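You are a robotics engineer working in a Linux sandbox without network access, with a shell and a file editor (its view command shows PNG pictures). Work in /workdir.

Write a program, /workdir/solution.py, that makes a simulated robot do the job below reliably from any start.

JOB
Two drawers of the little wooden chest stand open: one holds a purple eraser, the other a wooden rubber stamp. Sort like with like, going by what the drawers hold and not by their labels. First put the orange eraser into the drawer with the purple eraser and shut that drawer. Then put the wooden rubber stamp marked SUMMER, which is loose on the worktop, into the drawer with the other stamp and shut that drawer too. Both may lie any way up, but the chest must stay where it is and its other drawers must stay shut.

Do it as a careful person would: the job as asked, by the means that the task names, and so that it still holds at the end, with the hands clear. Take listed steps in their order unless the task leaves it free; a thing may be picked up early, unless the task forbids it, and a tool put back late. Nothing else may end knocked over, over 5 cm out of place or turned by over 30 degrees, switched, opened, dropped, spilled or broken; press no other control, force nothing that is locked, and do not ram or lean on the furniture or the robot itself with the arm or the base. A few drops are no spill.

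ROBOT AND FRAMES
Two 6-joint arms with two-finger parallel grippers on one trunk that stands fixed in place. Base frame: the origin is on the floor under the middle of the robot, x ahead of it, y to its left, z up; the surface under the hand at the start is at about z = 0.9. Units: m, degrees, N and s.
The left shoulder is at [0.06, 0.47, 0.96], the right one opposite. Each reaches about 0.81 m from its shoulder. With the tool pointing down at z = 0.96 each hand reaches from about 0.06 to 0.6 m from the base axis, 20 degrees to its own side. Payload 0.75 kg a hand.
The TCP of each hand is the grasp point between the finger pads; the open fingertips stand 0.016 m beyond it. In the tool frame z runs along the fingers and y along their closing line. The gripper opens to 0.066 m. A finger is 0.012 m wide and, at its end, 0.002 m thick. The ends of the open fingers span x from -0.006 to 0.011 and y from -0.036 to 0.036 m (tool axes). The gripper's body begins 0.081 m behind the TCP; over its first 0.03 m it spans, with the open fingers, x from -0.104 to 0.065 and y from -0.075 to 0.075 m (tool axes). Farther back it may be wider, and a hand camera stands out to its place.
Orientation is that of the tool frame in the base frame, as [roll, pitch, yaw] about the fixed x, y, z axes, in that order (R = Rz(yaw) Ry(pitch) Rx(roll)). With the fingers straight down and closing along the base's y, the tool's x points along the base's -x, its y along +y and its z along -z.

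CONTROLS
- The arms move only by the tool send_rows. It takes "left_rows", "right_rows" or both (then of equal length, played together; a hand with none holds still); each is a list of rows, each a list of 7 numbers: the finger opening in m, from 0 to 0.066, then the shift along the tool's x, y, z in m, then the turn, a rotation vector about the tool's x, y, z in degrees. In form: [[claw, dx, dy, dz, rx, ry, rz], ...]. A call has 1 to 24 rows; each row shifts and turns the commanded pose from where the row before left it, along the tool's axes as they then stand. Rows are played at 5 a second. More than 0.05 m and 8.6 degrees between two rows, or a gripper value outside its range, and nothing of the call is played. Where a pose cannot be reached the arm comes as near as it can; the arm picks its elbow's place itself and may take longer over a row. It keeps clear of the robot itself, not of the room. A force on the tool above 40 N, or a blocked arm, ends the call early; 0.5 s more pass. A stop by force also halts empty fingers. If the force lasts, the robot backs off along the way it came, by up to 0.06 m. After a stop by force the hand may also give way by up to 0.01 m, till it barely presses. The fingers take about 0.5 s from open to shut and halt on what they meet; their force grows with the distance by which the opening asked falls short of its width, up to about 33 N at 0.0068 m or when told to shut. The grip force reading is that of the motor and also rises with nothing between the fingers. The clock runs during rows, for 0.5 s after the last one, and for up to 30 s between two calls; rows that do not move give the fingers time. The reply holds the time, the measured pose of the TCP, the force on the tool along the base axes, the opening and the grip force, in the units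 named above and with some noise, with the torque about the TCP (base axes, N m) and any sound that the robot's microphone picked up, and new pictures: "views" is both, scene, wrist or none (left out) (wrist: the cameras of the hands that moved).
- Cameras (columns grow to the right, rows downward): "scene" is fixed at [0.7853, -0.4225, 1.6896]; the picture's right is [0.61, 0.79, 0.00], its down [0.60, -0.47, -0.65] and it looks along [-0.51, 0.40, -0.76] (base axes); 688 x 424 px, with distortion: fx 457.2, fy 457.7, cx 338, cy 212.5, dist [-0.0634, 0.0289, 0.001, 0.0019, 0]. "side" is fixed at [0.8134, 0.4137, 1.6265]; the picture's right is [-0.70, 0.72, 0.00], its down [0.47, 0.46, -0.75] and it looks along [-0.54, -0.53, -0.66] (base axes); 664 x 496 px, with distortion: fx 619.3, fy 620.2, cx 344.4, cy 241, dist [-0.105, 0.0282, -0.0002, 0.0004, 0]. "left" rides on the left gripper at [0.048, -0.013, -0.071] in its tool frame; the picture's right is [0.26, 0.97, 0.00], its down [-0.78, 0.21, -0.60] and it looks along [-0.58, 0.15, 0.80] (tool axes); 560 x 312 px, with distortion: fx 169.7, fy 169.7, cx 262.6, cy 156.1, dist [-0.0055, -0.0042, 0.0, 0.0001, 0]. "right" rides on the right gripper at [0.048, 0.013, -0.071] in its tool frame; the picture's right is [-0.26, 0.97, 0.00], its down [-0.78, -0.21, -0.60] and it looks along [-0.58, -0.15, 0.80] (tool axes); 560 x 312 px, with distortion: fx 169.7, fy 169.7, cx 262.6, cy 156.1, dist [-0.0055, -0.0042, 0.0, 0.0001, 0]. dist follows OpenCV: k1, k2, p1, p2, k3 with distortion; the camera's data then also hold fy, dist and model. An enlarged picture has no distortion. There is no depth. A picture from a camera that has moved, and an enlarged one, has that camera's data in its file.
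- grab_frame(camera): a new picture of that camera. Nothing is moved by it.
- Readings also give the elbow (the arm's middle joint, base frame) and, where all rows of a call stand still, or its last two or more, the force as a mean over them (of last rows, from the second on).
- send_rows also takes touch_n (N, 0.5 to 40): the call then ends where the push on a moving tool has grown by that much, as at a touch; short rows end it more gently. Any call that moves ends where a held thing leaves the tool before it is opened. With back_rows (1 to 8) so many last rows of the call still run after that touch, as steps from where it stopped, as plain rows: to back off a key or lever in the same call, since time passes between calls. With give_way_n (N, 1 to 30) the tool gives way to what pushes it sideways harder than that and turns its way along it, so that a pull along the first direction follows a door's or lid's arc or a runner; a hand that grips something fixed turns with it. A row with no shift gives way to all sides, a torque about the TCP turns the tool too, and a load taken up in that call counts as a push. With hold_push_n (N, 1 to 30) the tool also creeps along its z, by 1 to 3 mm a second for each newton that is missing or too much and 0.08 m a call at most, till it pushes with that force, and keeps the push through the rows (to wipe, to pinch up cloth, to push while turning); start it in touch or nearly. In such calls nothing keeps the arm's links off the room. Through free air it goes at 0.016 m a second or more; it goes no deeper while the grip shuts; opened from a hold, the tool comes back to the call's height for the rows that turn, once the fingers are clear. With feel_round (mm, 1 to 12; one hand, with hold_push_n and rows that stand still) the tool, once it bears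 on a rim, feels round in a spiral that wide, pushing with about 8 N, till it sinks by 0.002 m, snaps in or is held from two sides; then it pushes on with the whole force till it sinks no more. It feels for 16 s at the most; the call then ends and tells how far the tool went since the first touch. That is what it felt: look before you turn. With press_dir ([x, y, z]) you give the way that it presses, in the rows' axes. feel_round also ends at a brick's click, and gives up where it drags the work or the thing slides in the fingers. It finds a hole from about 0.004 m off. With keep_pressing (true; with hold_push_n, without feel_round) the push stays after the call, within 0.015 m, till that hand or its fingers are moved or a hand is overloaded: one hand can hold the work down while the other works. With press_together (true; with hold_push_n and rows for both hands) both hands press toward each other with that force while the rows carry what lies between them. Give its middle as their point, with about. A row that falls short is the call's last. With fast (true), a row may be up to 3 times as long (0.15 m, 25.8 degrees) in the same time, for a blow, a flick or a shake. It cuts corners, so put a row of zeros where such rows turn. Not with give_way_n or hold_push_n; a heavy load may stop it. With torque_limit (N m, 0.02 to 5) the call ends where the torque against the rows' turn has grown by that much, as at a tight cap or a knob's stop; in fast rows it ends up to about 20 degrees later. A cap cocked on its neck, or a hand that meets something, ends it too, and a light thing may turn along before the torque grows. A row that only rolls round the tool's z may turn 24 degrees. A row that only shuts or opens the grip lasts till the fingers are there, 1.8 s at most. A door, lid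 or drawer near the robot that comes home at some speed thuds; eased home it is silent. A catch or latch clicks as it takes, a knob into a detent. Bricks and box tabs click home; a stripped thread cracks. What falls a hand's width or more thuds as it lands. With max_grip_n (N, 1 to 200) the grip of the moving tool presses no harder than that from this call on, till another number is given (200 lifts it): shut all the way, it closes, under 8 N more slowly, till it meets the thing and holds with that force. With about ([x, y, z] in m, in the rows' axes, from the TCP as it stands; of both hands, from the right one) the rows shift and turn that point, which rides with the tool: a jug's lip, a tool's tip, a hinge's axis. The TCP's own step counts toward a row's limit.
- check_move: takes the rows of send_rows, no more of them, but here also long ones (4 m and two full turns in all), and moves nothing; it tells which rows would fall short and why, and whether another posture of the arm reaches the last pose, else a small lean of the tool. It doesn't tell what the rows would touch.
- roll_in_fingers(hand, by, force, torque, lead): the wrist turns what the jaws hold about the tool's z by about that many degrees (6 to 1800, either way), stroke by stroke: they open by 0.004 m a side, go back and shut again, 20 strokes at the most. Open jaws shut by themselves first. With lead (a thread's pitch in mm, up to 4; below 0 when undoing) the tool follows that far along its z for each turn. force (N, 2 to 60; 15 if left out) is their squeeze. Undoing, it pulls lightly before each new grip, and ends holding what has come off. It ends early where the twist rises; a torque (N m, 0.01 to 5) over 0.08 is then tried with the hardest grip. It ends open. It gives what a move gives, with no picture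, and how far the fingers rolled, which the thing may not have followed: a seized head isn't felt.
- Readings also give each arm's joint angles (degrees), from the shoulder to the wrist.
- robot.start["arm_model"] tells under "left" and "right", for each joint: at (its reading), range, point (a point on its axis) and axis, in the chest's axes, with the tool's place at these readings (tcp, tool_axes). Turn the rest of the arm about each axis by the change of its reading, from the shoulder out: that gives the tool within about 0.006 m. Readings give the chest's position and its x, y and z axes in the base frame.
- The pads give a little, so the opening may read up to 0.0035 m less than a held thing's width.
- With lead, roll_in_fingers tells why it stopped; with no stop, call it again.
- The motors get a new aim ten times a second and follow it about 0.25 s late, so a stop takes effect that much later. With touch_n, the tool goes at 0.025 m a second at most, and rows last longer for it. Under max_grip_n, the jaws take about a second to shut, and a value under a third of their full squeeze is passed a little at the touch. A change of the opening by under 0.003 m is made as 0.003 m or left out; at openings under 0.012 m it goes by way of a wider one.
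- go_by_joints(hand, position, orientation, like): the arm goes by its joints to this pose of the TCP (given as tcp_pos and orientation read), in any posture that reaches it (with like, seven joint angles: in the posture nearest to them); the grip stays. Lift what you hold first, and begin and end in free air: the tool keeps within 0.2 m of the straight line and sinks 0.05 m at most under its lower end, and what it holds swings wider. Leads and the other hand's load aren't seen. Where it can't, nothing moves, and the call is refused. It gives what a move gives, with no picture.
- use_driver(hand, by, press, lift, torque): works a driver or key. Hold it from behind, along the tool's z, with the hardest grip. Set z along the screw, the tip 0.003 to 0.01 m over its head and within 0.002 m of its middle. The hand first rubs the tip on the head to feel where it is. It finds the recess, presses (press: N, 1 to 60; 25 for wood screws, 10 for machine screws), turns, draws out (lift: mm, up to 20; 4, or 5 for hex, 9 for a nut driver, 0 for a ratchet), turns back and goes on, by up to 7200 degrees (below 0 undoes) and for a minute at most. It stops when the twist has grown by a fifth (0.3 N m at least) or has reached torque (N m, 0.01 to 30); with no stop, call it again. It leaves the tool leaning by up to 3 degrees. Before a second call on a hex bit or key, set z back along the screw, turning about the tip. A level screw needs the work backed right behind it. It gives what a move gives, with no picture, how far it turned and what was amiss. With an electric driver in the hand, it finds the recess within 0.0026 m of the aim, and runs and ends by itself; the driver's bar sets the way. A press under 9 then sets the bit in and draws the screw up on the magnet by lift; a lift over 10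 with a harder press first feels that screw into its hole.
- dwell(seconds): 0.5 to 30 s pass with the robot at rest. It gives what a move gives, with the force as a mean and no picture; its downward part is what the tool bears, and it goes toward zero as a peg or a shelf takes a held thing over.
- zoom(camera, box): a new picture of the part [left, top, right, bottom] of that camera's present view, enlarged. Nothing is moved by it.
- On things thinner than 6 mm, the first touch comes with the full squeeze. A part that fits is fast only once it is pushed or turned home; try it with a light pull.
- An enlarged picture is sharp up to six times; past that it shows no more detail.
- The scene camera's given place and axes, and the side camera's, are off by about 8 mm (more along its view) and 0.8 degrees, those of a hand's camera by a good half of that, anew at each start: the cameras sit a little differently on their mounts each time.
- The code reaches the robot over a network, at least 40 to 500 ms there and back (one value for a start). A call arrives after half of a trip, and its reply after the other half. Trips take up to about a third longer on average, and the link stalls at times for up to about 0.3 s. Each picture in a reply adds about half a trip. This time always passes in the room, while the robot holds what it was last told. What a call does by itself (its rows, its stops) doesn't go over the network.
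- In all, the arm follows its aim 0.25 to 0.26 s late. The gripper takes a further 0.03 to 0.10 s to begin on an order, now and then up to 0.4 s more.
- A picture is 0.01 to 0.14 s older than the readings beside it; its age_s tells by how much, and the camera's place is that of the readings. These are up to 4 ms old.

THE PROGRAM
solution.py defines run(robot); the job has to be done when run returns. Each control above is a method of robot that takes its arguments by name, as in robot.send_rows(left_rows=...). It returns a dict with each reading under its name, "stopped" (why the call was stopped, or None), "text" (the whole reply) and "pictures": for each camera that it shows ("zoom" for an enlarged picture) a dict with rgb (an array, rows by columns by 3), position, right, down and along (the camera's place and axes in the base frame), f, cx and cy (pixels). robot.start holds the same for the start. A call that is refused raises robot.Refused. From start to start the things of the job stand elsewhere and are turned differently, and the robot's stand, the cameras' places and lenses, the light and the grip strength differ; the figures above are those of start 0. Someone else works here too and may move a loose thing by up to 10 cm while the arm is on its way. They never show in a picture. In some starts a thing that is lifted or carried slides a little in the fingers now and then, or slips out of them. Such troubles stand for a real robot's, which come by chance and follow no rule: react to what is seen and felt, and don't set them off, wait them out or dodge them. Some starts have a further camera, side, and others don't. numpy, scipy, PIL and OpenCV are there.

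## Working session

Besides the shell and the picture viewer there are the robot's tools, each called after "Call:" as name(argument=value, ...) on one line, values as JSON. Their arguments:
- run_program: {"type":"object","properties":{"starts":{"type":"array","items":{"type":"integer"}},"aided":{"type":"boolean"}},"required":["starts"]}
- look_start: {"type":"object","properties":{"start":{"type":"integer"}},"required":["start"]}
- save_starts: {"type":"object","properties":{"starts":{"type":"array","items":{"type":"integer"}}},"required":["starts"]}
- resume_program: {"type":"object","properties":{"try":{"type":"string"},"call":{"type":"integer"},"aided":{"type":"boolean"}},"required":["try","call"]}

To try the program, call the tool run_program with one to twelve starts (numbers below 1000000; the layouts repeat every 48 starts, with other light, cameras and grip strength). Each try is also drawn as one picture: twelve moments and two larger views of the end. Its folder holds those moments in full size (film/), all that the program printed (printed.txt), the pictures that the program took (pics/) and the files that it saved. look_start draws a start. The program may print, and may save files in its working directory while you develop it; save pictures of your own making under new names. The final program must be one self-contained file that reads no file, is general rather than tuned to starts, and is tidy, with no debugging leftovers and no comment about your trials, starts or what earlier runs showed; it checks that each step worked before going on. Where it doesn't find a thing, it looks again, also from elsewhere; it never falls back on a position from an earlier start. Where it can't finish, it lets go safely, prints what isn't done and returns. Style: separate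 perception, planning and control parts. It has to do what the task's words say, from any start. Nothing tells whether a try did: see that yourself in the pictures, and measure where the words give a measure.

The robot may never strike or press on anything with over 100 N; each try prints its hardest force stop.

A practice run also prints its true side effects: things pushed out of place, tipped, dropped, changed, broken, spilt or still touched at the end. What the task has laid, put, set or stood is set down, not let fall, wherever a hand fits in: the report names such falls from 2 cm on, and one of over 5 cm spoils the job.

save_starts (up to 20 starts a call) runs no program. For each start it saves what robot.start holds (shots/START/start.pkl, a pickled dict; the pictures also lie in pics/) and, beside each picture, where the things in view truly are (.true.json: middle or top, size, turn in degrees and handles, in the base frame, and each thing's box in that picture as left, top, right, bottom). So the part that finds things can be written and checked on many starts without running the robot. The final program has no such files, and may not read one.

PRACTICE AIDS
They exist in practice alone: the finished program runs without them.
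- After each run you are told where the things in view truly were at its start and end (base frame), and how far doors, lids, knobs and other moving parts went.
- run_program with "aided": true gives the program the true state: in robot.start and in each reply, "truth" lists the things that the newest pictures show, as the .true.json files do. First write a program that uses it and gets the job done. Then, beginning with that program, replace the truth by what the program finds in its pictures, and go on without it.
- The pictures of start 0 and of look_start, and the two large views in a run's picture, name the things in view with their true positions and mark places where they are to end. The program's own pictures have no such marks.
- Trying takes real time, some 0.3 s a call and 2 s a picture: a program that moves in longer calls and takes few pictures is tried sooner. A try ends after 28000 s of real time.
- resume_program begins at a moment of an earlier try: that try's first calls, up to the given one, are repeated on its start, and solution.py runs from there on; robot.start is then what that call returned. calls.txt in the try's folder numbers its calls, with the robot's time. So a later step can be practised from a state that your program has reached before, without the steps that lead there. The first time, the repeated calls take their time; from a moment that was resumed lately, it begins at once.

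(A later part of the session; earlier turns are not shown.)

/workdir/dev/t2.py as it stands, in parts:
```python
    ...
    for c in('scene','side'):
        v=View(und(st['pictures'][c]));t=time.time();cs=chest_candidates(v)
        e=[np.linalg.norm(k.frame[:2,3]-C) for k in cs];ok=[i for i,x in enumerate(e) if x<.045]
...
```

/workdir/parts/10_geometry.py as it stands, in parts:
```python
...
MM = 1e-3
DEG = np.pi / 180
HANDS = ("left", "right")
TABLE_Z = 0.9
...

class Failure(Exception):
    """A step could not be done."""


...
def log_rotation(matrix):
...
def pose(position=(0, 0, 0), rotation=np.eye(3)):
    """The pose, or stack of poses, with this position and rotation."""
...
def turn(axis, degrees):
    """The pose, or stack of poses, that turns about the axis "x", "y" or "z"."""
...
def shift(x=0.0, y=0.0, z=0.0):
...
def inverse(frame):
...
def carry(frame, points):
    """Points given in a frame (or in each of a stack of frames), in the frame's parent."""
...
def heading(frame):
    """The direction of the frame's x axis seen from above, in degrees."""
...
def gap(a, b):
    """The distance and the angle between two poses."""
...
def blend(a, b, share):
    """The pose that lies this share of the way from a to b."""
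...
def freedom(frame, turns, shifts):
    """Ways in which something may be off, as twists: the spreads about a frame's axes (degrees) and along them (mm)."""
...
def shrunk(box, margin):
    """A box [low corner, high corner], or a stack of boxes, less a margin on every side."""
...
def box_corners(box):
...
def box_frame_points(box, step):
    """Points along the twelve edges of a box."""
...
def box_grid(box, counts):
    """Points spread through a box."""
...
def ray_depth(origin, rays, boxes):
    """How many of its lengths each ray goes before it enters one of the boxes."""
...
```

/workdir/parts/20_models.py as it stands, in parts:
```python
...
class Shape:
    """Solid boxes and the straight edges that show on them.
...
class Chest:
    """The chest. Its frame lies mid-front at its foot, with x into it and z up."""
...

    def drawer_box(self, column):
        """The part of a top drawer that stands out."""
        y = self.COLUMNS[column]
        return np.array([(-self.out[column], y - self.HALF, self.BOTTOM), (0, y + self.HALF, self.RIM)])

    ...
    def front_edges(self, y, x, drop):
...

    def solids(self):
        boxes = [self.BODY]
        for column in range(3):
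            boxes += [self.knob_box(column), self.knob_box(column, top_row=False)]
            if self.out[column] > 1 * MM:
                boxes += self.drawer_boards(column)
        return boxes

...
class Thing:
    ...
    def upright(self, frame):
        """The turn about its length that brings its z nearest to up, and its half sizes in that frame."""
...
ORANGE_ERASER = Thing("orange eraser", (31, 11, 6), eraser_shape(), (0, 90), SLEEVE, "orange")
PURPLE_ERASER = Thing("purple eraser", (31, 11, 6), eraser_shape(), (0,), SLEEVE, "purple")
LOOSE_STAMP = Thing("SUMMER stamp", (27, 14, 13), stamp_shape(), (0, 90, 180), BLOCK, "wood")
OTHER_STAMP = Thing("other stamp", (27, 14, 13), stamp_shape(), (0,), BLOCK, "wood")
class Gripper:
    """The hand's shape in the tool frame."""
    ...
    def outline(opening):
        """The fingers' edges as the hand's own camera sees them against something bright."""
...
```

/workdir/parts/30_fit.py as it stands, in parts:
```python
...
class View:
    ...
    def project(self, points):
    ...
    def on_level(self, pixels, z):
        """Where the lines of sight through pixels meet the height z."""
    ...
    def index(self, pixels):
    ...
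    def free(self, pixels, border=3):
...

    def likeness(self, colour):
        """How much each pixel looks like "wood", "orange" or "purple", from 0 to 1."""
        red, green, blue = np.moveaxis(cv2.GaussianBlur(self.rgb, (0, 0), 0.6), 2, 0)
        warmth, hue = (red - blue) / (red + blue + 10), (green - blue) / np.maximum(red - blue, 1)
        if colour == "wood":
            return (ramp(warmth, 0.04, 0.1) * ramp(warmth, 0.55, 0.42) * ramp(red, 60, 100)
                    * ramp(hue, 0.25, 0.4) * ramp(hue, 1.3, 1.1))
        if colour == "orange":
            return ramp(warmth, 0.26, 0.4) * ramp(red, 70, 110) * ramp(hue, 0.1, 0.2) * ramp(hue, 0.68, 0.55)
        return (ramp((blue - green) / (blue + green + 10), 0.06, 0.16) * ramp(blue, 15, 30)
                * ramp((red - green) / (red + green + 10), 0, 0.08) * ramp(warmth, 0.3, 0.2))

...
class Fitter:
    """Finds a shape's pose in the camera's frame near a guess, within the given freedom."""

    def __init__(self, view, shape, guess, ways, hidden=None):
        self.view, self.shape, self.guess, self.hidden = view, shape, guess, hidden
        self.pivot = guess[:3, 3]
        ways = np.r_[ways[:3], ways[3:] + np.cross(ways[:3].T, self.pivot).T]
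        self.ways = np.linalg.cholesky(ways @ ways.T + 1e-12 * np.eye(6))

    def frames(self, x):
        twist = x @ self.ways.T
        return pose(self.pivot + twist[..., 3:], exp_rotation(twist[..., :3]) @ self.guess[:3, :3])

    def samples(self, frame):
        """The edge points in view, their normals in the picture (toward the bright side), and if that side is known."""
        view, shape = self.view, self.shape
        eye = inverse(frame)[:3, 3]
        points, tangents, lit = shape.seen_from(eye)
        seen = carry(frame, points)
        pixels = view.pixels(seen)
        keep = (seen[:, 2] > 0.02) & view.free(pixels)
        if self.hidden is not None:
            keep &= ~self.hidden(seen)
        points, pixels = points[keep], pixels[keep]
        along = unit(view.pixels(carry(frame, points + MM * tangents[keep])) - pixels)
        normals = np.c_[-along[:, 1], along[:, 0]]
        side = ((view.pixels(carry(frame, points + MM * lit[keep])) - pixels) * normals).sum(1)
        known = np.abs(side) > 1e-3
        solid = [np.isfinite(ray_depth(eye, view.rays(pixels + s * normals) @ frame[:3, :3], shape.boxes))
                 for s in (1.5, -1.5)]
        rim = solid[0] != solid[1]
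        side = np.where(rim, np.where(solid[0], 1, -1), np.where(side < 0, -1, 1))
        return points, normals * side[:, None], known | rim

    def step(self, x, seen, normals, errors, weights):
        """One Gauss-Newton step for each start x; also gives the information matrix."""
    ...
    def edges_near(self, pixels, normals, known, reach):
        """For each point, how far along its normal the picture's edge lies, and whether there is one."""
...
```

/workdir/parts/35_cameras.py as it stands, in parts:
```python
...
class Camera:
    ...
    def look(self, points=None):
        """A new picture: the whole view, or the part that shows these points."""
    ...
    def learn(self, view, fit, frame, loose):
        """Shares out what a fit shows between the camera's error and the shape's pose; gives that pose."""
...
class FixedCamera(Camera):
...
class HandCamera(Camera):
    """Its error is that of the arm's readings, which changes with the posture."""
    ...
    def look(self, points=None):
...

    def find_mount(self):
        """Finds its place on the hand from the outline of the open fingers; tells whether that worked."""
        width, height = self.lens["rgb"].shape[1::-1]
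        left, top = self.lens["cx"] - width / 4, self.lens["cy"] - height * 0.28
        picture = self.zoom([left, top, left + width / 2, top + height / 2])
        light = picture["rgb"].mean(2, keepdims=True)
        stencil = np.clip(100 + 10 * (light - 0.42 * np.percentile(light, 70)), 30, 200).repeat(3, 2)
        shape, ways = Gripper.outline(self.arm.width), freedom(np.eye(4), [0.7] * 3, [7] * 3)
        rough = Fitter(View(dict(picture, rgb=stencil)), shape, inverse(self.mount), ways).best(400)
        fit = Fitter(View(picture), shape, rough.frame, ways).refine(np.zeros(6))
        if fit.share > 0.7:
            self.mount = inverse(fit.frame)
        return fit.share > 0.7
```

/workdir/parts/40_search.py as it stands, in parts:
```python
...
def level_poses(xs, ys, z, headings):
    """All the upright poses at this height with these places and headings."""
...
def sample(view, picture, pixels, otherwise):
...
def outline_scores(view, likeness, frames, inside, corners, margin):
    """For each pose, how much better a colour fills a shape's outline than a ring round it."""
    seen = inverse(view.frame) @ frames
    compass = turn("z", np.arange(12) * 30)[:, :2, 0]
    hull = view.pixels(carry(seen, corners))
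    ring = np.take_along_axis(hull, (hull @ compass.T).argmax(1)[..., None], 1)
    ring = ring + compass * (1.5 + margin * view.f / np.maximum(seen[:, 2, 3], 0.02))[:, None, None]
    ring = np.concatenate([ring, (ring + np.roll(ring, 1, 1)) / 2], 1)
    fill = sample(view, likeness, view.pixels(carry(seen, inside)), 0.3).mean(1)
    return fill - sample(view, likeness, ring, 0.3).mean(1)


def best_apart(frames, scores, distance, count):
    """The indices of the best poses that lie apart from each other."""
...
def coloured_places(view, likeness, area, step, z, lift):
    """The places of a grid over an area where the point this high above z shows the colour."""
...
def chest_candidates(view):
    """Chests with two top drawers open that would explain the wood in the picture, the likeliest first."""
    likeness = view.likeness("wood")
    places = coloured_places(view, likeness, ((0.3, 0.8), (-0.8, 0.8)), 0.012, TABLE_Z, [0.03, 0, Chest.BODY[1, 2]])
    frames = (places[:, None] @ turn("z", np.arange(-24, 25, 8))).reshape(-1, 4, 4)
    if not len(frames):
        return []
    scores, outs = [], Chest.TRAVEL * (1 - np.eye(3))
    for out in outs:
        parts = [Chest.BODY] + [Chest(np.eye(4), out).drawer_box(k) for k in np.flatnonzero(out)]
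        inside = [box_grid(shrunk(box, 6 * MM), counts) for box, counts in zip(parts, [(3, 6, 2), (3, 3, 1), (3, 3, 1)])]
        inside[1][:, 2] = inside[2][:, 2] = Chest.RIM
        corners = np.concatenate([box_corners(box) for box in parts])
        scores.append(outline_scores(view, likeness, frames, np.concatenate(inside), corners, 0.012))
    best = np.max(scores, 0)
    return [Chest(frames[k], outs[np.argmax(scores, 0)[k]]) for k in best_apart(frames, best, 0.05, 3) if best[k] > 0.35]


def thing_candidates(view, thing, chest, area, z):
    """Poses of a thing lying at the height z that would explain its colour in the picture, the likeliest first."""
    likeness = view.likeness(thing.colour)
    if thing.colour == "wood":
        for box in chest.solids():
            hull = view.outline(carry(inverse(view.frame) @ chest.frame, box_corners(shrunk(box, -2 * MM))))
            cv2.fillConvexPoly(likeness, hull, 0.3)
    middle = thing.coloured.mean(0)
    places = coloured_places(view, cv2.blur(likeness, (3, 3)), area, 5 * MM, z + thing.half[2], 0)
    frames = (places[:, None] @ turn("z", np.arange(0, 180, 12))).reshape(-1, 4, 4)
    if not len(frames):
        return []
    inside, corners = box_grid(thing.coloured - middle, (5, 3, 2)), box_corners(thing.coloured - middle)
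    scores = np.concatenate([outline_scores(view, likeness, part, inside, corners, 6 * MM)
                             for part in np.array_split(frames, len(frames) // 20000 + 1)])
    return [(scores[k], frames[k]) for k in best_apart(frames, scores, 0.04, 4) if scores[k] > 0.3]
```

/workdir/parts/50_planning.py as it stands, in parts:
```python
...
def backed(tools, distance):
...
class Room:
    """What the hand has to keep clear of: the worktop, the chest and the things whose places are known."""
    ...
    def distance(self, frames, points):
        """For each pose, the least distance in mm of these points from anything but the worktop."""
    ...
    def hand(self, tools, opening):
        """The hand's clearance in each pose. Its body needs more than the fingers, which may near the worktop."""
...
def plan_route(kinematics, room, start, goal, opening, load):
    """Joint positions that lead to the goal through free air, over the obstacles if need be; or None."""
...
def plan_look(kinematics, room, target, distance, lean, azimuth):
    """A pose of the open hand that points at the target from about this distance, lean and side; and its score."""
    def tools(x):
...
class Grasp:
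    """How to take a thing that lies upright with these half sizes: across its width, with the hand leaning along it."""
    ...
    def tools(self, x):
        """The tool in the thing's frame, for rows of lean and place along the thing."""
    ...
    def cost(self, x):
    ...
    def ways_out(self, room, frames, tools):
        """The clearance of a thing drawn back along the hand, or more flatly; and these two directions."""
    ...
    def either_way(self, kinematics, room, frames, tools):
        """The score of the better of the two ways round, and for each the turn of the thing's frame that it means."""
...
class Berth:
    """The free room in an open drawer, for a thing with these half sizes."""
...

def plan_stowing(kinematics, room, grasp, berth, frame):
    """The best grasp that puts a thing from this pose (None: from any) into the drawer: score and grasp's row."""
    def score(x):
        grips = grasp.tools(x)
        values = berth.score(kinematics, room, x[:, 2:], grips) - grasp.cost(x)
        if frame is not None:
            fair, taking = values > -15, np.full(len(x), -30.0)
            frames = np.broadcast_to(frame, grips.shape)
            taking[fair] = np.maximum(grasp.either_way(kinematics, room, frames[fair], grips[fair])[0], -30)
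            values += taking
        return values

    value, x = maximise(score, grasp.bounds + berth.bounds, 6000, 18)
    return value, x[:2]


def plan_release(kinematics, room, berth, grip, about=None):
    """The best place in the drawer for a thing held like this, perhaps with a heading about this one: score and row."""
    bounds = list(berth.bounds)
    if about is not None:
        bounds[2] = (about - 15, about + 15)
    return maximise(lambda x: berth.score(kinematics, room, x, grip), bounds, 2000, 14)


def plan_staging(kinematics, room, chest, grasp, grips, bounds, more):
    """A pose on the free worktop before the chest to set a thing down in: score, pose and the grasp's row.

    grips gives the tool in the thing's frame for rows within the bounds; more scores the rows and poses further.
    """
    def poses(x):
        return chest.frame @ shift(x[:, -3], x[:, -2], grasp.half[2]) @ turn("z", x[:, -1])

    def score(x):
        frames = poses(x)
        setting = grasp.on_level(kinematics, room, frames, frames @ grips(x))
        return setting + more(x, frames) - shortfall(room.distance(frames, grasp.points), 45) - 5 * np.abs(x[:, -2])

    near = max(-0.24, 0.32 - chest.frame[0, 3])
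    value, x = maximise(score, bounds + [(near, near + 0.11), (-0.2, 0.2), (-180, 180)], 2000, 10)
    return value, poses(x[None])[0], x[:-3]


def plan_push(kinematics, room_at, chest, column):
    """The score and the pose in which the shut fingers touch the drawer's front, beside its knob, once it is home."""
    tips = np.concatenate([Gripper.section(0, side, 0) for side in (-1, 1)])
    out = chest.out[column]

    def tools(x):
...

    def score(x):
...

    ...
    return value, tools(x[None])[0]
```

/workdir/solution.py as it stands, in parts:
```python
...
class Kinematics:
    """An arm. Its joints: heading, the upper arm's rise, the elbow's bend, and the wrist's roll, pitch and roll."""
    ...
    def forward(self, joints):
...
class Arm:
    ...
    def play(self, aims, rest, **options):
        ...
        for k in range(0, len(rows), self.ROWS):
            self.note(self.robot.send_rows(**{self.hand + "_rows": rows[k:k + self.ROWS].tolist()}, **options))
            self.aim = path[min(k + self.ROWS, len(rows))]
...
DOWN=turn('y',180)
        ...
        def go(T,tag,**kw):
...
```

```bash
cd /workdir; python - <<'E'
p='parts/10_geometry.py';s=open(p).read()
s=s.replace('''class Failure(Exception):
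    """A step could not be done."""
''','''class Setback(Exception):
    """A step didn't work this time, and may be tried again."""


class Failure(Exception):
    """A step could not be done."""
''')
open(p,'w').write(s)

p='parts/20_models.py';s=open(p).read()
s=s.replace('''    def drawer_box(self, column):''','''    def with_out(self, column, out):
        return Chest(self.frame, self.out[:column] + [out] + self.out[column + 1:])

    def corners(self, margin=0.0, column=None):
        """The corners of the whole chest, or of a top drawer when open, in the base frame."""
        box = np.array([(-self.TRAVEL, *self.BODY[0, 1:]), self.BODY[1]])
        if column is not None:
            box = self.with_out(column, self.TRAVEL).drawer_box(column)
        return carry(self.frame, box_corners(shrunk(box, -margin)))

    def drawer_box(self, column):''')
s=s.replace('''    def solids(self):''','''    def face_edges(self, column):
        """The edges on a top drawer's front, which show how far it stands out."""
        y, front = self.COLUMNS[column], -self.out[column]
        return [(start, end, (0, 0, 0)) for start, end, _ in self.front_edges(y, front, 0)]

    def solids(self):''')
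open(p,'w').write(s)

p='parts/30_fit.py';s=open(p).read()
s=s.replace('''    """Finds a shape's pose in the camera's frame near a guess, within the given freedom."""

    def __init__(self, view, shape, guess, ways, hidden=None):
        self.view, self.shape, self.guess, self.hidden = view, shape, guess, hidden
''','''    """Finds a shape's pose in the camera's frame near a guess, within the given freedom.

    hidden tells which points something else hides. On a dark ground, the shape is the bright side of its outline.
    """

    def __init__(self, view, shape, guess, ways, hidden=None, dark_ground=True):
        self.view, self.shape, self.guess, self.hidden, self.dark_ground = view, shape, guess, hidden, dark_ground
''').replace("return points, normals * side[:, None], known | rim","return points, normals * side[:, None], np.where(rim, self.dark_ground, known)")
s=s.replace('''    def likeness(self, colour):''','''    def behind(self, frame, boxes):
        """A test of points in the camera's frame: whether these boxes, given in a frame, hide them."""
        local = inverse(frame) @ self.frame
        return lambda points: ray_depth(local[:3, 3], carry(local, points) - local[:3, 3], boxes) < 1

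    def likeness(self, colour):''')
open(p,'w').write(s)

p='parts/40_search.py';s=open(p).read()
s=s.replace("return fill - sample(view, likeness, ring, 0.3).mean(1)","return fill - 1.5 * sample(view, likeness, ring, 0.2).mean(1)")
s=s.replace("if best[k] > 0.35]","if best[k] > 0.15]")
i=s.index('def thing_candidates')
s=s[:i]+'''def thing_likeness(view, thing, chest):
    """Where the picture has a thing's colour. The chest's own wood counts neither for nor against."""
    likeness = view.likeness(thing.colour)
    if thing.colour == "wood":
        for box in chest.solids():
            hull = view.outline(carry(inverse(view.frame) @ chest.frame, box_corners(shrunk(box, -2 * MM))))
            cv2.fillConvexPoly(likeness, hull, 0.2)
    return likeness


def thing_scores(view, likeness, thing, frames):
    return outline_scores(view, likeness, frames, box_grid(thing.coloured, (5, 3, 2)), box_corners(thing.coloured), 6 * MM)


def thing_candidates(view, thing, chest, area, z):
    """Poses of a thing lying at the height z that would explain its colour in the picture, the likeliest first."""
    likeness = thing_likeness(view, thing, chest)
    places = coloured_places(view, cv2.blur(likeness, (3, 3)), area, 5 * MM, z + thing.half[2], 0)
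    frames = (places[:, None] @ turn("z", np.arange(0, 180, 12)) @ shift(-thing.coloured[:, 0].mean())).reshape(-1, 4, 4)
    if not len(frames):
        return []
    parts = np.array_split(frames, len(frames) // 20000 + 1)
    scores = np.concatenate([thing_scores(view, likeness, thing, part) for part in parts])
    return [frames[k] for k in best_apart(frames, scores, 0.04, 4) if scores[k] > 0.25]


def area_round(frame, reach):
    return frame[:2, 3, None] + [-reach, reach]


FIRM = ((0, 0, 0), (0, 0, 0))


def find_chest(camera):
    """The chest, from wherever it shows in this camera's view; or None."""
    for rough in chest_candidates(camera.look()):
        view, loose = camera.look(rough.corners(0.04)), ((0, 0, 8), (20, 20, 0))
        outs = sorted(Chest.TRAVEL * (1 - np.eye(3)), key=lambda out: np.abs(out - rough.out).sum())
        trials = [Chest(frame, out) for frame in (pose(rough.frame[:3, 3]), rough.frame) for out in outs]
        fits = [camera.fitter(view, chest.shape(), chest.frame, loose).best(300) for chest in trials]
        fit, chest = max(zip(fits, trials), key=lambda pair: pair[0].count * pair[0].share)
        if fit.share > 0.4 and fit.count > 100:
            return Chest(camera.learn(view, fit, chest.frame, loose), chest.out)
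    return None


def register(camera, view, chest, hidden=None):
    """Corrects the camera's belief by the chest's edges in a view; tells whether they were found."""
    spread = camera.spread
    for doubt in (1, 9):
        camera.spread = spread * doubt
        fit = camera.fitter(view, chest.shape(), chest.frame, FIRM, hidden=hidden).best(300)
        if fit.share > 0.42 and fit.count > 40:
            camera.learn(view, fit, chest.frame, FIRM)
            return True
    camera.spread = spread
    return False


def fit_thing(camera, view, thing, chest, frames, loose, in_drawer=False):
    """A thing's pose near the one of these that the view bears out best; or None."""
    hidden = view.behind(chest.frame, chest.solids())
    fits = [camera.fitter(view, thing.shape, frame, loose, hidden=hidden, dark_ground=not in_drawer).best(150)
            for frame in frames]
    fit, frame = max(zip(fits, frames), key=lambda pair: pair[0].share * np.sqrt(pair[0].count))
    points = carry(fit.frame, box_grid(thing.coloured, (7, 4, 2)))
    pixels = view.pixels(points[~hidden(points)])
    colours = view.likeness(thing.colour)[view.index(pixels[view.free(pixels)])]
    if fit.share < 0.42 or fit.count < 30 or len(colours) < 6 or colours.mean() < 0.45:
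        return None
    return camera.learn(view, fit, frame, loose)


def ways_to_lie(thing, frame, z):
    """The poses in which a thing can lie at the height z with its coloured part where this pose has it."""
    middle = shift(thing.coloured[:, 0].mean())
    flat = shift(*(frame @ middle)[:2, 3], z) @ turn("z", heading(frame))
    flips = turn("z", [0, 180] if middle[0, 3] else [0])
    return [flat @ flip @ inverse(middle) @ shift(z=thing.upright(rest)[1][2]) @ rest for rest in thing.rests for flip in flips]


def find_thing(camera, view, thing, chest, area, z):
    """The pose of a thing that lies at the height z anywhere in an area of the view; or None."""
    for rough in thing_candidates(view, thing, chest, area, z):
        close = camera.look(carry(rough, box_corners(shrunk([-thing.half, thing.half], -0.03))))
        for frame in thing_candidates(close, thing, chest, area_round(rough, 0.03), z)[:1]:
            frame = fit_thing(camera, close, thing, chest, ways_to_lie(thing, frame, z), ((0.5, 0.5, 10), (5, 5, 1)))
            if frame is not None and thing_scores(close, thing_likeness(close, thing, chest), thing, frame[None])[0] > 0.3:
                return frame
    return None


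def find_held(camera, view, thing, held):
    """A held thing's pose in the tool frame, near this one; or None."""
    tips = inverse(camera.mount) @ pose(Gripper.TIP)
    for slide in (1, 4):
        ways = freedom(tips, (2, 4 * slide, 2), (2 * slide, 1.5, 1.5 * slide))
        fit = Fitter(view, thing.shape, inverse(camera.mount) @ held, ways, dark_ground=False).best(150 * slide)
        if fit.share > 0.5 and fit.count > 30:
            return camera.mount @ fit.frame
    return None


def drawer_out(view, chest, column, most):
    """How far a top drawer stands out, up to most; or None if its front doesn't show."""
    def support(out):
        trial = chest.with_out(column, out)
        shape = Shape(trial.solids(), trial.face_edges(column), 2 * MM)
        fitter = Fitter(view, shape, inverse(view.frame) @ chest.frame, np.zeros((6, 1)), dark_ground=False)
        points, normals, known = fitter.samples(fitter.guess)
        if len(points) < 20:
            return 0
        offsets, strong = fitter.edges_near(view.pixels(carry(fitter.guess, points)), normals, known, 2)
        return (strong * np.exp(-offsets ** 2 / 2)).sum() / (len(points) + 15)

    outs = np.arange(0, most + 0.1 * MM, 0.5 * MM)
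    supports = [support(out) for out in outs]
    return outs[np.argmax(supports)] if max(supports) > 0.35 else None


def in_drawer_poses(thing, chest, column):
    """Poses of a thing lying across a drawer's floor, from front to back."""
    xs = np.arange(Chest.WALL - chest.out[column] + thing.half[1], 0.01, 0.014)
    headings = [90, -90] if thing.coloured[:, 0].mean() else [90]
    return chest.frame @ level_poses(xs, [Chest.COLUMNS[column]], Chest.FLOOR + thing.half[2], headings)


def find_residents(camera, view, chest):
    """What the two open drawers hold: for each of the two things its drawer and its pose; or None."""
    def purple(column):
        low, high = chest.drawer_box(column)
        layer = box_grid([(*low[:2], Chest.FLOOR + 0.012), (*high[:2], Chest.FLOOR + 0.012)], (30, 30, 1))
        return sample(view, likeness, view.project(carry(chest.frame, layer)), 0).mean()

    likeness = view.likeness("purple")
    plain, coloured = sorted(np.argsort(chest.out)[1:], key=purple)
    if purple(coloured) < 0.03 + 2 * purple(plain):
        return None
    found = {thing: (column, fit_thing(camera, view, thing, chest, in_drawer_poses(thing, chest, column),
                                       ((0, 0, 5), (7, 3, 0.3)), in_drawer=True))
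             for thing, column in ((PURPLE_ERASER, coloured), (OTHER_STAMP, plain))}
    return found if all(frame is not None for _, frame in found.values()) else None


'''
open(p,'w').write(s)
E
cat > parts/60_control.py <<'E'
# =============================================================================
# Control
# =============================================================================

class Arm:
    """Moves one arm by its joints, making up for their friction."""

    ROW_SHIFT, ROW_TURN, ROWS = 0.045, 8 * DEG, 24

    def __init__(self, robot, hand):
        self.robot, self.hand = robot, hand
        self.nominal = Kinematics(robot.start, hand)   # as the robot reckons
        self.kinematics = Kinematics(robot.start, hand)  # as the pictures show
        self.side = np.sign(self.nominal.shoulder[1])
        # Each joint's reading less its aim, after it has risen and after it has fallen.
        self.lag = np.array([[-0.3, -1.5, -0.3, -0.3, -0.3, -0.3], [0.3, 0.6, 0.4, 0.3, 0.3, 0.3]]) * DEG
        self.opening = Gripper.OPEN
        self.note(robot.start)
        self.aim = self.joints

    def note(self, reply):
        self.reply = reply
        angles = Rotation.from_euler("xyz", reply[self.hand + "_orientation"], degrees=True)
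        self.joints = self.nominal.inverse(pose(reply[self.hand + "_tcp_pos"], angles.as_matrix()))
        self.width = reply[self.hand + "_grip_width"]

    @property
    def tool(self):
        return self.kinematics.forward(self.joints)

    def steps(self, start, end, shift_limit, turn_limit):
        """Equal steps of the joints from start to end, none longer than the limits."""
        poses = self.nominal.forward(np.linspace(start, end, 9))
        longest = np.max([gap(a, b) for a, b in zip(poses, poses[1:])], axis=0) * 8
        count = int(max(longest[0] / shift_limit, longest[1] / turn_limit)) + 1
        return list(np.linspace(start, end, count + 1)[1:])

    def play(self, aims, rest):
        """Sends the rows that take the motors through these aims and then rest."""
        path = [self.aim]
        for aim in aims:
            path += self.steps(path[-1], aim, self.ROW_SHIFT, self.ROW_TURN)
        path += [path[-1]] * rest
        poses = self.nominal.forward(np.array(path))
        moves = inverse(poses[:-1]) @ poses[1:]
        rows = np.c_[np.full(len(moves), self.opening), moves[:, :3, 3], log_rotation(moves[:, :3, :3]) / DEG]
        for k in range(0, len(rows), self.ROWS):
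            self.note(self.robot.send_rows(**{self.hand + "_rows": rows[k:k + self.ROWS].tolist()}))
            self.aim = path[min(k + self.ROWS, len(rows))]
            if self.reply["stopped"] or np.abs(self.joints - self.aim).max() > 8 * DEG:
                self.aim = self.joints
                raise Setback(f"the {self.hand} arm was stopped ({self.reply['stopped']})")

    def reset_aim(self):
        """Makes the commanded pose known, by commanding the present one outright. Only in free air."""
        position, orientation = (self.reply[self.hand + name] for name in ("_tcp_pos", "_orientation"))
        self.aim = self.joints
        try:
            self.note(self.robot.go_by_joints(hand=self.hand, position=position, orientation=orientation))
        except self.robot.Refused as refusal:
            print(f"The {self.hand} arm keeps its aim: {refusal}")

    def follow(self, path, step=0.03):
        """Goes through these joint positions in rows of this length, leading each joint by its lag."""
        at, aims, sense = self.joints, [self.aim], np.zeros(6)
        for goal in path:
            moving = np.abs(goal - at) > 0.06 * DEG
            sense = np.where(moving, np.sign(goal - at), sense)
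            lag = np.where(sense > 0, self.lag[0], self.lag[1])
            aims += [np.where(moving, q - lag, aims[-1]) for q in self.steps(at, goal, step, step / 0.03 * 7 * DEG)]
            at = np.where(moving, goal, at)
        self.play(aims[1:], 1)
        for lag, way in zip(self.lag, (1, -1)):
            lag += np.where(sense == way, 0.5 * (self.joints - self.aim - lag), 0)

    def line(self, tool, step=0.01):
        """Goes to a pose in a straight line."""
        start = self.tool
        count = int(gap(start, tool)[0] / 0.012) + 1
        joints = self.kinematics.inverse(np.array([blend(start, tool, (k + 1) / count) for k in range(count)]))
        if self.kinematics.room(joints).min() < -6:
            raise Setback(f"the {self.hand} arm can't reach")
        self.follow(joints, step)

    def miss(self, tool):
        """How far the fingertips are from where this pose has them, with height counting less."""
        error = carry(self.tool, Gripper.TIP[None]) - carry(tool, Gripper.TIP[None])
        return np.linalg.norm(error * [1, 1, 0.6])

    def settle(self, tool, within):
        for _ in range(5):
            if self.miss(tool) < within:
                break
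            self.line(tool)

    def grip(self, opening):
        self.opening = opening
        self.play([], 4)


E
cat > parts/70_job.py <<'E'
# =============================================================================
# The job
# =============================================================================

class Hold:
    """A thing in a hand. held is its pose in the tool frame."""

    def __init__(self, arm, thing, frame):
        self.arm, self.thing, self.held = arm, thing, inverse(arm.tool) @ frame
        self.roll, self.half = thing.upright(frame)

    @property
    def grip(self):
        """The tool's pose in the frame of the thing as it lay upright."""
        return inverse(self.held @ self.roll)

    @property
    def frame(self):
        return self.arm.tool @ self.held

    def is_gripped(self):
        return -5 * MM < self.arm.width - 2 * self.half[1] < 4 * MM


class Job:
    WORKTOP = ((0.15, 0.75), (-0.9, 0.9))
    TRIES = 12

    def __init__(self, robot):
        self.arms = {hand: Arm(robot, hand) for hand in HANDS}
        self.cameras = {hand: HandCamera(robot, arm) for hand, arm in self.arms.items()}
        self.fixed = [FixedCamera(robot, name) for name in robot.start["pictures"] if name not in HANDS]
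        self.chest, self.columns = None, {}
        self.places = {}                               # the pose of each thing that is known to lie somewhere
        self.hold = None
        self.active = None                             # the arm that isn't parked
        self.way_back = []                             # poses that lead it out of a tight place, the last one first

    # ---- moving ----

    def room(self, without=None):
        return Room(self.chest, [(thing, frame) for thing, frame in self.places.items() if thing is not without])

    def travel(self, arm, tool, without=None):
        """Takes an arm through free air, after parking the other one."""
        if self.active not in (None, arm):
            self.park()
        load = np.zeros((0, 3))
        if self.hold:
            load = carry(self.hold.held, box_frame_points([-self.hold.thing.half, self.hold.thing.half], 8 * MM))
        route = plan_route(arm.kinematics, self.room(without), arm.joints, arm.kinematics.inverse(tool),
                           max(arm.opening, arm.width), load)
        if route is None:
            raise Setback("no free way was found")
        self.active = arm
        arm.follow(route, 0.02 if self.hold else 0.035)

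    def park(self):
        if self.active:
            self.travel(self.active, pose(self.active.nominal.shoulder + [0.2, 0, 0.2]) @ turn("y", -10) @ DOWN)
            self.active = None

    def enter(self, arm, tool, step=0.01):
        """Goes straight into a tight place, and remembers the way back."""
        self.way_back.append(arm.tool)
        arm.line(tool, step)

    def withdraw(self):
        while self.way_back:
            self.active.line(self.way_back.pop())

    def point_at(self, target, distance, lean, azimuth, arms=None):
        """Brings a hand's camera to look at a place; gives the camera."""
        plans = {arm: plan_look(arm.kinematics, self.room(), target, distance, lean, azimuth)
                 for arm in arms or self.arms.values()}
        arm = max(plans, key=lambda arm: plans[arm][0] + 2 * (arm is self.active))
        if plans[arm][0] < -20:
            raise Setback("no hand can look there")
        arm.opening = Gripper.OPEN
        self.travel(arm, plans[arm][1])
        return self.cameras[arm.hand]

    def persist(self, step, *arguments):
        """Tries a step till it works, getting clear after each setback."""
        for attempt in range(self.TRIES):
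            try:
                if attempt:
                    self.recover()
                return step(attempt, *arguments)
            except Setback as setback:
                print(f"Trying again: {setback}.")
                reason = setback
        raise Failure(reason)

    def recover(self):
        if self.hold and not self.hold.is_gripped():
            self.hold = None
        if self.active:
            self.withdraw()
            self.active.reset_aim()

    # ---- looking ----

    def prepare(self, arm):
        """Finds the hand's camera on its mount, with the fingers held up against the room's far side."""
        self.active = arm
        arm.reset_aim()
        for azimuth in (-20, 0, -35, 20):
            arm.opening = Gripper.OPEN
            self.travel(arm, shift(0.45, 0.33 * arm.side, 1.2) @ turn("z", azimuth * arm.side) @ turn("y", -65) @ DOWN)
            if self.cameras[arm.hand].find_mount():
                break
        self.park()

    def viewpoints(self):
        """Cameras to search with, one after the other: the one at hand, the fixed ones, then the hands' from elsewhere."""
        if self.active:
            yield self.cameras[self.active.hand]
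        self.park()
        yield from self.fixed
        places = [((0.42, y, TABLE_Z), 0.27, 20, 0) for y in (0.1, -0.2, 0.4, -0.55, 0.7)]
        if self.chest:
            before = carry(self.chest.frame, [(-0.06, 0, 0)])[0]
            places = [(before, 0.2, 45, azimuth) for azimuth in (0, 50, -50)] + places
        for place in places:
            try:
                yield self.point_at(*place)
            except Setback:
                self.recover()

    def survey(self):
        for camera in self.viewpoints():
            self.chest = find_chest(camera)
            if self.chest:
                break
        else:
            raise Failure("the chest wasn't found")
        self.persist(self.inspect)

    def inspect(self, attempt):
        """Sees how far the drawers stand out and what they hold."""
        middle = carry(self.chest.frame, [(-0.03, Chest.COLUMNS[np.argsort(self.chest.out)[1:]].mean(), 0.08)])[0]
        camera = self.point_at(middle, 0.15, (35, 28, 45)[attempt % 3], (0, 25, -25, 0)[attempt % 4])
        view = camera.look(self.chest.corners(0.02))
        if not register(camera, view, self.chest):
            raise Setback("the chest doesn't show well")
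        outs = [drawer_out(view, self.chest, column, Chest.TRAVEL + 5 * MM) for column in range(3)]
        self.chest.out = [old if new is None else new for old, new in zip(self.chest.out, outs)]
        view = camera.look(np.concatenate([self.chest.corners(0.01, k) for k in np.argsort(self.chest.out)[1:]]))
        register(camera, view, self.chest)
        residents = find_residents(camera, view, self.chest)
        if not residents:
            raise Setback("what the drawers hold doesn't show well")
        for thing, (column, frame) in residents.items():
            self.columns[thing], self.places[thing] = column, frame

    def locate(self, thing):
        for camera in self.viewpoints():
            register(camera, camera.look(self.chest.corners(0.04)), self.chest)
            frame = find_thing(camera, camera.look(), thing, self.chest, self.WORKTOP, TABLE_Z)
            if frame is not None:
                return frame
        raise Failure(f"the {thing.name} wasn't found")

    def sight(self, camera, thing, loose):
        """Looks again at a thing from close by, and at the chest if that is near."""
        frame = self.places.pop(thing)
        if Room(self.chest).distance(frame[None], thing.corners)[0] < 50:
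            register(camera, camera.look(self.chest.corners(0.02)), self.chest)
        view = camera.look(carry(frame, box_corners(shrunk([-thing.half, thing.half], -0.02 - 2 * loose * MM))))
        frame = fit_thing(camera, view, thing, self.chest, [frame], ((0.3, 0.3, loose), (loose, loose, 0.3)))
        if frame is None:
            raise Setback(f"the {thing.name} isn't where it was")
        self.places[thing] = frame

    def watch_hold(self, column=None):
        """Looks at the held thing, and at a drawer under it; gives how far it has slid in the fingers."""
        hold, camera = self.hold, self.cameras[self.hold.arm.hand]
        if not hold.is_gripped():
            raise Setback(f"the {hold.thing.name} isn't in the hand")
        points = carry(hold.frame, box_corners(shrunk([-hold.thing.half, hold.thing.half], -0.012)))
        view = camera.look(points if column is None else np.r_[points, self.chest.corners(0.025, column)])
        held = find_held(camera, view, hold.thing, hold.held)
        if held is None:
            raise Setback(f"the {hold.thing.name} doesn't show well in the hand")
        slid = np.linalg.norm(carry(held, hold.thing.corners) - carry(hold.held, hold.thing.corners), axis=1).max()
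        hold.held = held
        if column is not None:
            hidden = view.behind(hold.frame, [shrunk([-hold.thing.half, hold.thing.half], -2 * MM)])
            if not register(camera, view, self.chest, hidden):
                raise Setback("the drawer doesn't show well")
        return slid

    # ---- picking and putting ----

    def berth(self, resident, half):
        corners = carry(inverse(self.chest.frame) @ self.places[resident], resident.corners)
        return Berth(self.chest, self.columns[resident], corners, half)

    def plan_pick(self, thing, resident, may_stage):
        """The arm, the grasp and its row for the next move of a thing; and where to set it down first, if at all."""
        roll, half = thing.upright(self.places[thing])
        frame, room, grasp, berth = self.places[thing] @ roll, self.room(thing), Grasp(half), self.berth(resident, half)

        def best(plan):
            return max(((*plan(arm), arm) for arm in self.arms.values()), key=lambda result: result[0])

        score, row, arm = best(lambda arm: plan_stowing(arm.kinematics, room, grasp, berth, frame))
        if score < 2.5 and (may_stage or score < -3):
            ideal, last_row, last_arm = best(lambda arm: plan_stowing(arm.kinematics, room, grasp, berth, None))
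            if ideal > score + 0.8:
                def staging(arm):
                    def more(x, frames):
                        grips = grasp.tools(x)
                        taking = grasp.either_way(arm.kinematics, room, np.broadcast_to(frame, grips.shape), grips)[0]
                        again = grasp.either_way(last_arm.kinematics, room, frames, grasp.tools(last_row[None]))[0]
                        return taking + again - grasp.cost(x)
                    return plan_staging(arm.kinematics, room, self.chest, grasp, grasp.tools, grasp.bounds, more)

                value, spot, staging_row, staging_arm = best(staging)
                if value > min(score - ideal, -3):
                    return staging_arm, grasp, staging_row, spot
        if score < -3:
            raise Failure(f"no hand can take the {thing.name} to its drawer")
        return arm, grasp, row, None

    def pick(self, thing, arm, grasp, row):
        camera, roll, room = self.cameras[arm.hand], thing.upright(self.places[thing])[0], self.room(thing)
        grip = grasp.tools(row[None])
        planned, flip = grasp.either_way(arm.kinematics, room, (self.places[thing] @ roll)[None], grip)

        def tool():
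            frame = self.places[thing] @ roll @ flip
            if grasp.on_level(arm.kinematics, room, frame, frame @ grip)[0] < planned[0] - 3:
                raise Setback(f"the {thing.name} lies otherwise than it seemed to")
            return (frame @ grip)[0]

        arm.opening = grasp.opening
        self.travel(arm, backed(tool(), grasp.STAND_OFF))
        self.sight(camera, thing, 8)
        self.enter(arm, backed(tool(), 0.028), 0.015)
        arm.settle(backed(tool(), 0.028), 2 * MM)
        self.sight(camera, thing, 2)
        self.enter(arm, tool(), 0.006)
        arm.settle(tool(), 1.5 * MM)
        arm.grip(0)
        hold = Hold(arm, thing, self.places.pop(thing))
        hold.roll = roll @ flip[0]
        if not hold.is_gripped():
            arm.grip(grasp.opening)
            raise Setback(f"the fingers missed the {thing.name}")
        self.hold = hold
        clearances, ways = grasp.ways_out(room, (hold.frame @ hold.roll)[None], arm.tool[None])
        drawn_out = shift(z=3 * MM) @ pose(0.06 * ways[np.argmax(np.minimum(clearances[:, 0], [9, 8])), 0]) @ arm.tool
        self.way_back = [drawn_out, blend(shift(z=3 * MM) @ arm.tool, drawn_out, 0.1)]
        self.withdraw()

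    def let_go(self, opening):
        hold, self.hold = self.hold, None
        hold.arm.grip(opening)
        self.places[hold.thing] = hold.frame
        self.withdraw()

    def set_down(self, spot=None):
        """Sets the held thing down on the free worktop."""
        hold, arm, grasp = self.hold, self.hold.arm, Grasp(self.hold.half)
        if spot is None:
            spot = plan_staging(arm.kinematics, self.room(), self.chest, grasp, lambda x: hold.grip, [], lambda x, f: 0)[1]
        self.travel(arm, backed(spot @ hold.grip, 0.05))
        camera = self.cameras[arm.hand]
        view = camera.look()
        hold.held = first(find_held(camera, view, hold.thing, hold.held), hold.held)
        register(camera, view, self.chest, view.behind(hold.frame, [(-hold.thing.half, hold.thing.half)]))
        tool = shift(z=2.5 * MM) @ spot @ hold.grip
        self.enter(arm, tool, 0.006)
        arm.settle(tool, 2 * MM)
        self.let_go(grasp.opening)

    def put_in(self, resident):
        """Lowers the held thing into the resident's drawer, looking at every stage, and lets go."""
        hold, arm, column = self.hold, self.hold.arm, self.columns[resident]
        berth = self.berth(resident, hold.half)
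        self.watch_hold()
        score, row = plan_release(arm.kinematics, self.room(), berth, hold.grip)
        if score < -2:
            self.set_down()
            raise Setback(f"the {hold.thing.name} sat badly in the hand")
        frame = berth.poses(row[None])
        rise = berth.rise(frame)[0]

        def tool(share):
            return shift(z=share * rise) @ self.chest.frame @ frame[0] @ hold.grip

        self.travel(arm, tool(1.25))
        if self.watch_hold(column) > 2.5 * MM:
            raise Setback(f"the {hold.thing.name} slid in the fingers")
        for share in (0.8, 0.4, 0):
            self.enter(arm, tool(share), 0.005)
            for _ in range(3):
                arm.settle(tool(share), 1.1 * MM)
                if self.watch_hold(column) > 2.5 * MM:
                    raise Setback(f"the {hold.thing.name} slid in the fingers")
                if arm.miss(tool(share)) < 1.8 * MM:
                    break
            else:
                if arm.miss(tool(share)) > 3.5 * MM:
                    raise Setback("the hand didn't come to its place in the drawer")
        self.way_back = [shift(z=rise) @ arm.tool]
        self.let_go(berth.release)

    def lies_in_drawer(self, thing, resident):
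        """Looks whether a thing that was let go in the resident's drawer lies in it, below the rim."""
        column, frame = self.columns[resident], self.places.pop(thing)
        flat = shift(*frame[:2, 3], TABLE_Z + Chest.FLOOR) @ turn("z", heading(frame))
        guesses = [shift(z=-7 * MM) @ frame] + [flat @ shift(z=thing.upright(rest)[1][2]) @ rest for rest in thing.rests]
        middle = self.chest.corners(0, column).mean(0)
        for lean, azimuth in ((20, 0), (25, 40), (25, -40)):
            camera = self.point_at(middle, 0.12, lean, azimuth)
            view = camera.look(self.chest.corners(0.025, column))
            if register(camera, view, self.chest):
                frame = fit_thing(camera, view, thing, self.chest, guesses, ((8, 8, 8), (4, 4, 3)), in_drawer=True)
                if frame is not None:
                    self.places[thing] = frame
                    return carry(inverse(self.chest.frame) @ frame, thing.corners)[:, 2].max() < Chest.CEILING - MM
        return False

    def stow(self, attempt, thing, resident):
        for round_ in range(3):
            if not self.hold:
                if thing not in self.places:
                    self.places[thing] = self.locate(thing)
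                arm, grasp, row, spot = self.plan_pick(thing, resident, may_stage=round_ == 0)
                self.pick(thing, arm, grasp, row)
                if spot is not None:
                    self.set_down(spot)
                    continue
            self.put_in(resident)
            if self.lies_in_drawer(thing, resident):
                return
            break
        raise Setback(f"the {thing.name} isn't in its drawer")

    # ---- shutting ----

    def measure_drawer(self, camera, column):
        view = camera.look(self.chest.corners(0.03, column))
        out = drawer_out(view, self.chest, column, Chest.TRAVEL + 5 * MM) if register(camera, view, self.chest) else None
        if out is None:
            raise Setback("the drawer's front doesn't show well")
        self.chest.out[column] = out
        return out

    def shut(self, attempt, column):
        def room_at(out):
            return Room(self.chest.with_out(column, out))

        plans = {arm: plan_push(arm.kinematics, room_at, self.chest, column) for arm in self.arms.values()}
        arm = max(plans, key=lambda arm: plans[arm][0] + 2 * (arm is self.active))
        camera, lag = self.cameras[arm.hand], arm.lag.copy()

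        def tool(out):
            return self.chest.frame @ shift(-out) @ plans[arm][1]

        arm.opening = 0
        self.travel(arm, tool(self.chest.out[column] + 0.03))
        out = self.measure_drawer(camera, column)
        self.enter(arm, tool(out + 6 * MM))
        arm.settle(tool(out + 6 * MM), 2 * MM)
        for _ in range(8):
            if out < 0.8 * MM:
                break
            goal = 0.035 if out > 0.05 else 0.008 if out > 0.014 else 0
            arm.line(tool(goal), 0.008 if goal else 0.002)
            self.chest.out[column] = goal
            out = self.measure_drawer(camera, column)
        arm.lag = lag
        self.way_back = [shift(-0.04) @ arm.tool]
        self.withdraw()
        if self.measure_drawer(camera, column) > 1.2 * MM:
            raise Setback("the drawer isn't shut")

    # ---- the whole ----

    def run(self):
        steps = [(ORANGE_ERASER, PURPLE_ERASER), (LOOSE_STAMP, OTHER_STAMP)]
        left = [text for thing, resident in steps
                for text in (f"put the {thing.name} with the {resident.name}", f"shut the {resident.name}'s drawer")]
        try:
            for arm in self.arms.values():
                self.prepare(arm)
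            self.survey()
            for thing, resident in steps:
                self.persist(self.stow, thing, resident)
                print("Done:", left.pop(0))
                del self.places[thing], self.places[resident]
                self.persist(self.shut, self.columns[resident])
                print("Done:", left.pop(0))
        except (Failure, Setback) as failure:
            print(f"Giving up, as {failure}. Not done: {'; '.join(left)}.")
        self.persist(self.finish)

    def finish(self, attempt):
        self.recover()
        if self.hold:
            self.set_down()
        self.park()


def first(*values):
    return next(value for value in values if value is not None)


def run(robot):
    Job(robot).run()
E
cat > dev/wrap.py <<'E'


# ---- dev wrapper ----
import pickle, time, sys, traceback
np.set_printoptions(suppress=True,linewidth=200,precision=1)
class _Rec:
    def __init__(s,r):s.r=r;s.start=r.start;s.Refused=r.Refused;s.log=[];s.truth={}
    def __getattr__(s,n):
        def f(**k):
            x=getattr(s.r,n)(**k);s.log.append((n,k,x))
            if n=='send_rows':
                if x['stopped']:print('   STOP call',len(s.log),x['stopped'])
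                snd=[l for l in x['text'].split('\n') if any(w in l for w in('sound','heard','reach','short'))]
                if snd:print('   TEXT',snd)
            return x
        return f
_N=[0]
def _draw(ft,fit,name):
    v=ft.view;im=v.rgb[...,::-1].astype(np.uint8).copy();im[v.blocked>0]=im[v.blocked>0]//2+np.array([40,0,0],np.uint8)
    P,N,K=ft.samples(fit.frame)
    if len(P):
        U=v.pixels(carry(fit.frame,P));o,s=ft.edges_near(U,N,K,2)
        for u,a,b in zip(U,o,s):cv2.circle(im,tuple(int(x) for x in np.rint(u)),1,(0,200,0) if b and abs(a)<1 else (0,0,255),-1)
    cv2.putText(im,f'{name} {fit.share:.2f}',(3,14),0,.5,(255,255,0),1);cv2.imwrite(f'{name}.jpg',im)
_fits=[]
_ob=Fitter.best
def _best(self,*a):
    f=_ob(self,*a);_fits.append((self,f));return f
Fitter.best=_best
def _fmt(x):
    if isinstance(x,Chest):return f'chest {_fmt(x.frame)} out {np.array(x.out)*1000}'
    if isinstance(x,np.ndarray) and x.shape==(4,4):return f'{x[:3,3]*1000} rpy{Rotation.from_matrix(x[:3,:3]).as_euler("xyz",degrees=True)}'
    if isinstance(x,dict):return str({getattr(k,"name",k):_fmt(v) for k,v in x.items()})
    if isinstance(x,tuple):return ' '.join(_fmt(v) for v in x)
    if isinstance(x,(Arm,Camera,Thing)):return getattr(x,'hand',None) or x.name
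    if isinstance(x,np.ndarray):return str(np.where(np.abs(x)<.1,x*1000,x))
    if isinstance(x,float):return f'{x:.4f}'
    return str(x) if isinstance(x,(int,bool,np.bool_,np.integer,str,type(None))) else ''
def _perc(name):
    g=globals()[name]
    def f(*a,**k):
        n=len(_fits);cam=a[0] if isinstance(a[0],Camera) else None;b=cam.frame@(inverse(cam.mount)@pose(Gripper.TIP) if hasattr(cam,'mount') else np.eye(4)) if cam else None
        r=g(*a,**k);s=''
        if len(_fits)>n:
            ft,fit=max(_fits[n:],key=lambda p:p[1].share*np.sqrt(p[1].count));_N[0]+=1;tag=f'f{_N[0]:03d}_{name}';_draw(ft,fit,tag)
            s=f'f{_N[0]} sh {fit.share:.2f} n {fit.count:.0f} su {fit.surprise:.1f} k{len(_fits)-n}';del _fits[n:]
            c=cam.frame@(inverse(cam.mount)@pose(Gripper.TIP) if hasattr(cam,'mount') else np.eye(4))
            if name!='find_held':s+=f' corr {(c-b)[:3,3]*1000} {gap(b,c)[1]/DEG:.1f}'
        print(f'  [{len(_R.log)}] {name} {cam.name if cam else ""} {s} ->',_fmt(r));return r
    globals()[name]=f
for _n in('find_chest','register','fit_thing','find_held','drawer_out'):_perc(_n)
def _step(cls,name,show=False):
    g=getattr(cls,name)
    def f(self,*a,**k):
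        if not show:print(f'[{len(_R.log)}] {name}',' '.join(_fmt(x) for x in a))
        r=g(self,*a,**k)
        if show:print(f'[{len(_R.log)}] {name} ->',_fmt(r))
        return r
    setattr(cls,name,f)
for _n in('inspect','locate','pick','set_down','put_in','let_go','lies_in_drawer','shut'):_step(Job,_n)
_step(Job,'plan_pick',True);_step(HandCamera,'find_mount',True)
def _plan(name):
    g=globals()[name]
    def f(*a,**k):
        r=g(*a,**k);print(f'  {name} {r[0]:.1f}',_fmt(r[1]));return r
    globals()[name]=f
for _n in('plan_stowing','plan_release','plan_staging','plan_push'):_plan(_n)
_ol=Arm.line
def _line(self,tool,*a):
    _ol(self,tool,*a);print(f'    [{len(_R.log)}] line e{(carry(self.tool,Gripper.TIP[None])-carry(tool,Gripper.TIP[None]))[0]*1000} F{np.array(self.reply[self.hand+"_force"])} w{self.width*1000:.1f}')
Arm.line=_line
_run=run
def run(robot):
    global _R
    _R=_Rec(robot);t=time.process_time()
    try:_run(_R)
    finally:
        pickle.dump((robot.start,_R.log),open('rec.pkl','wb'));print('cpu',round(time.process_time()-t),'calls',len(_R.log));print('\n'*22)
E
cat > dev/build.sh <<'E'
#!/bin/bash
cd /workdir; cat parts/*.py > solution.py; [ "$1" = dev ] && cat dev/wrap.py >> solution.py; python -m py_compile solution.py
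E
chmod +x dev/build.sh; dev/build.sh dev; df -h . | tail -1
```

```text
/dev/vda        252G  1.8G   80G   3% /
```

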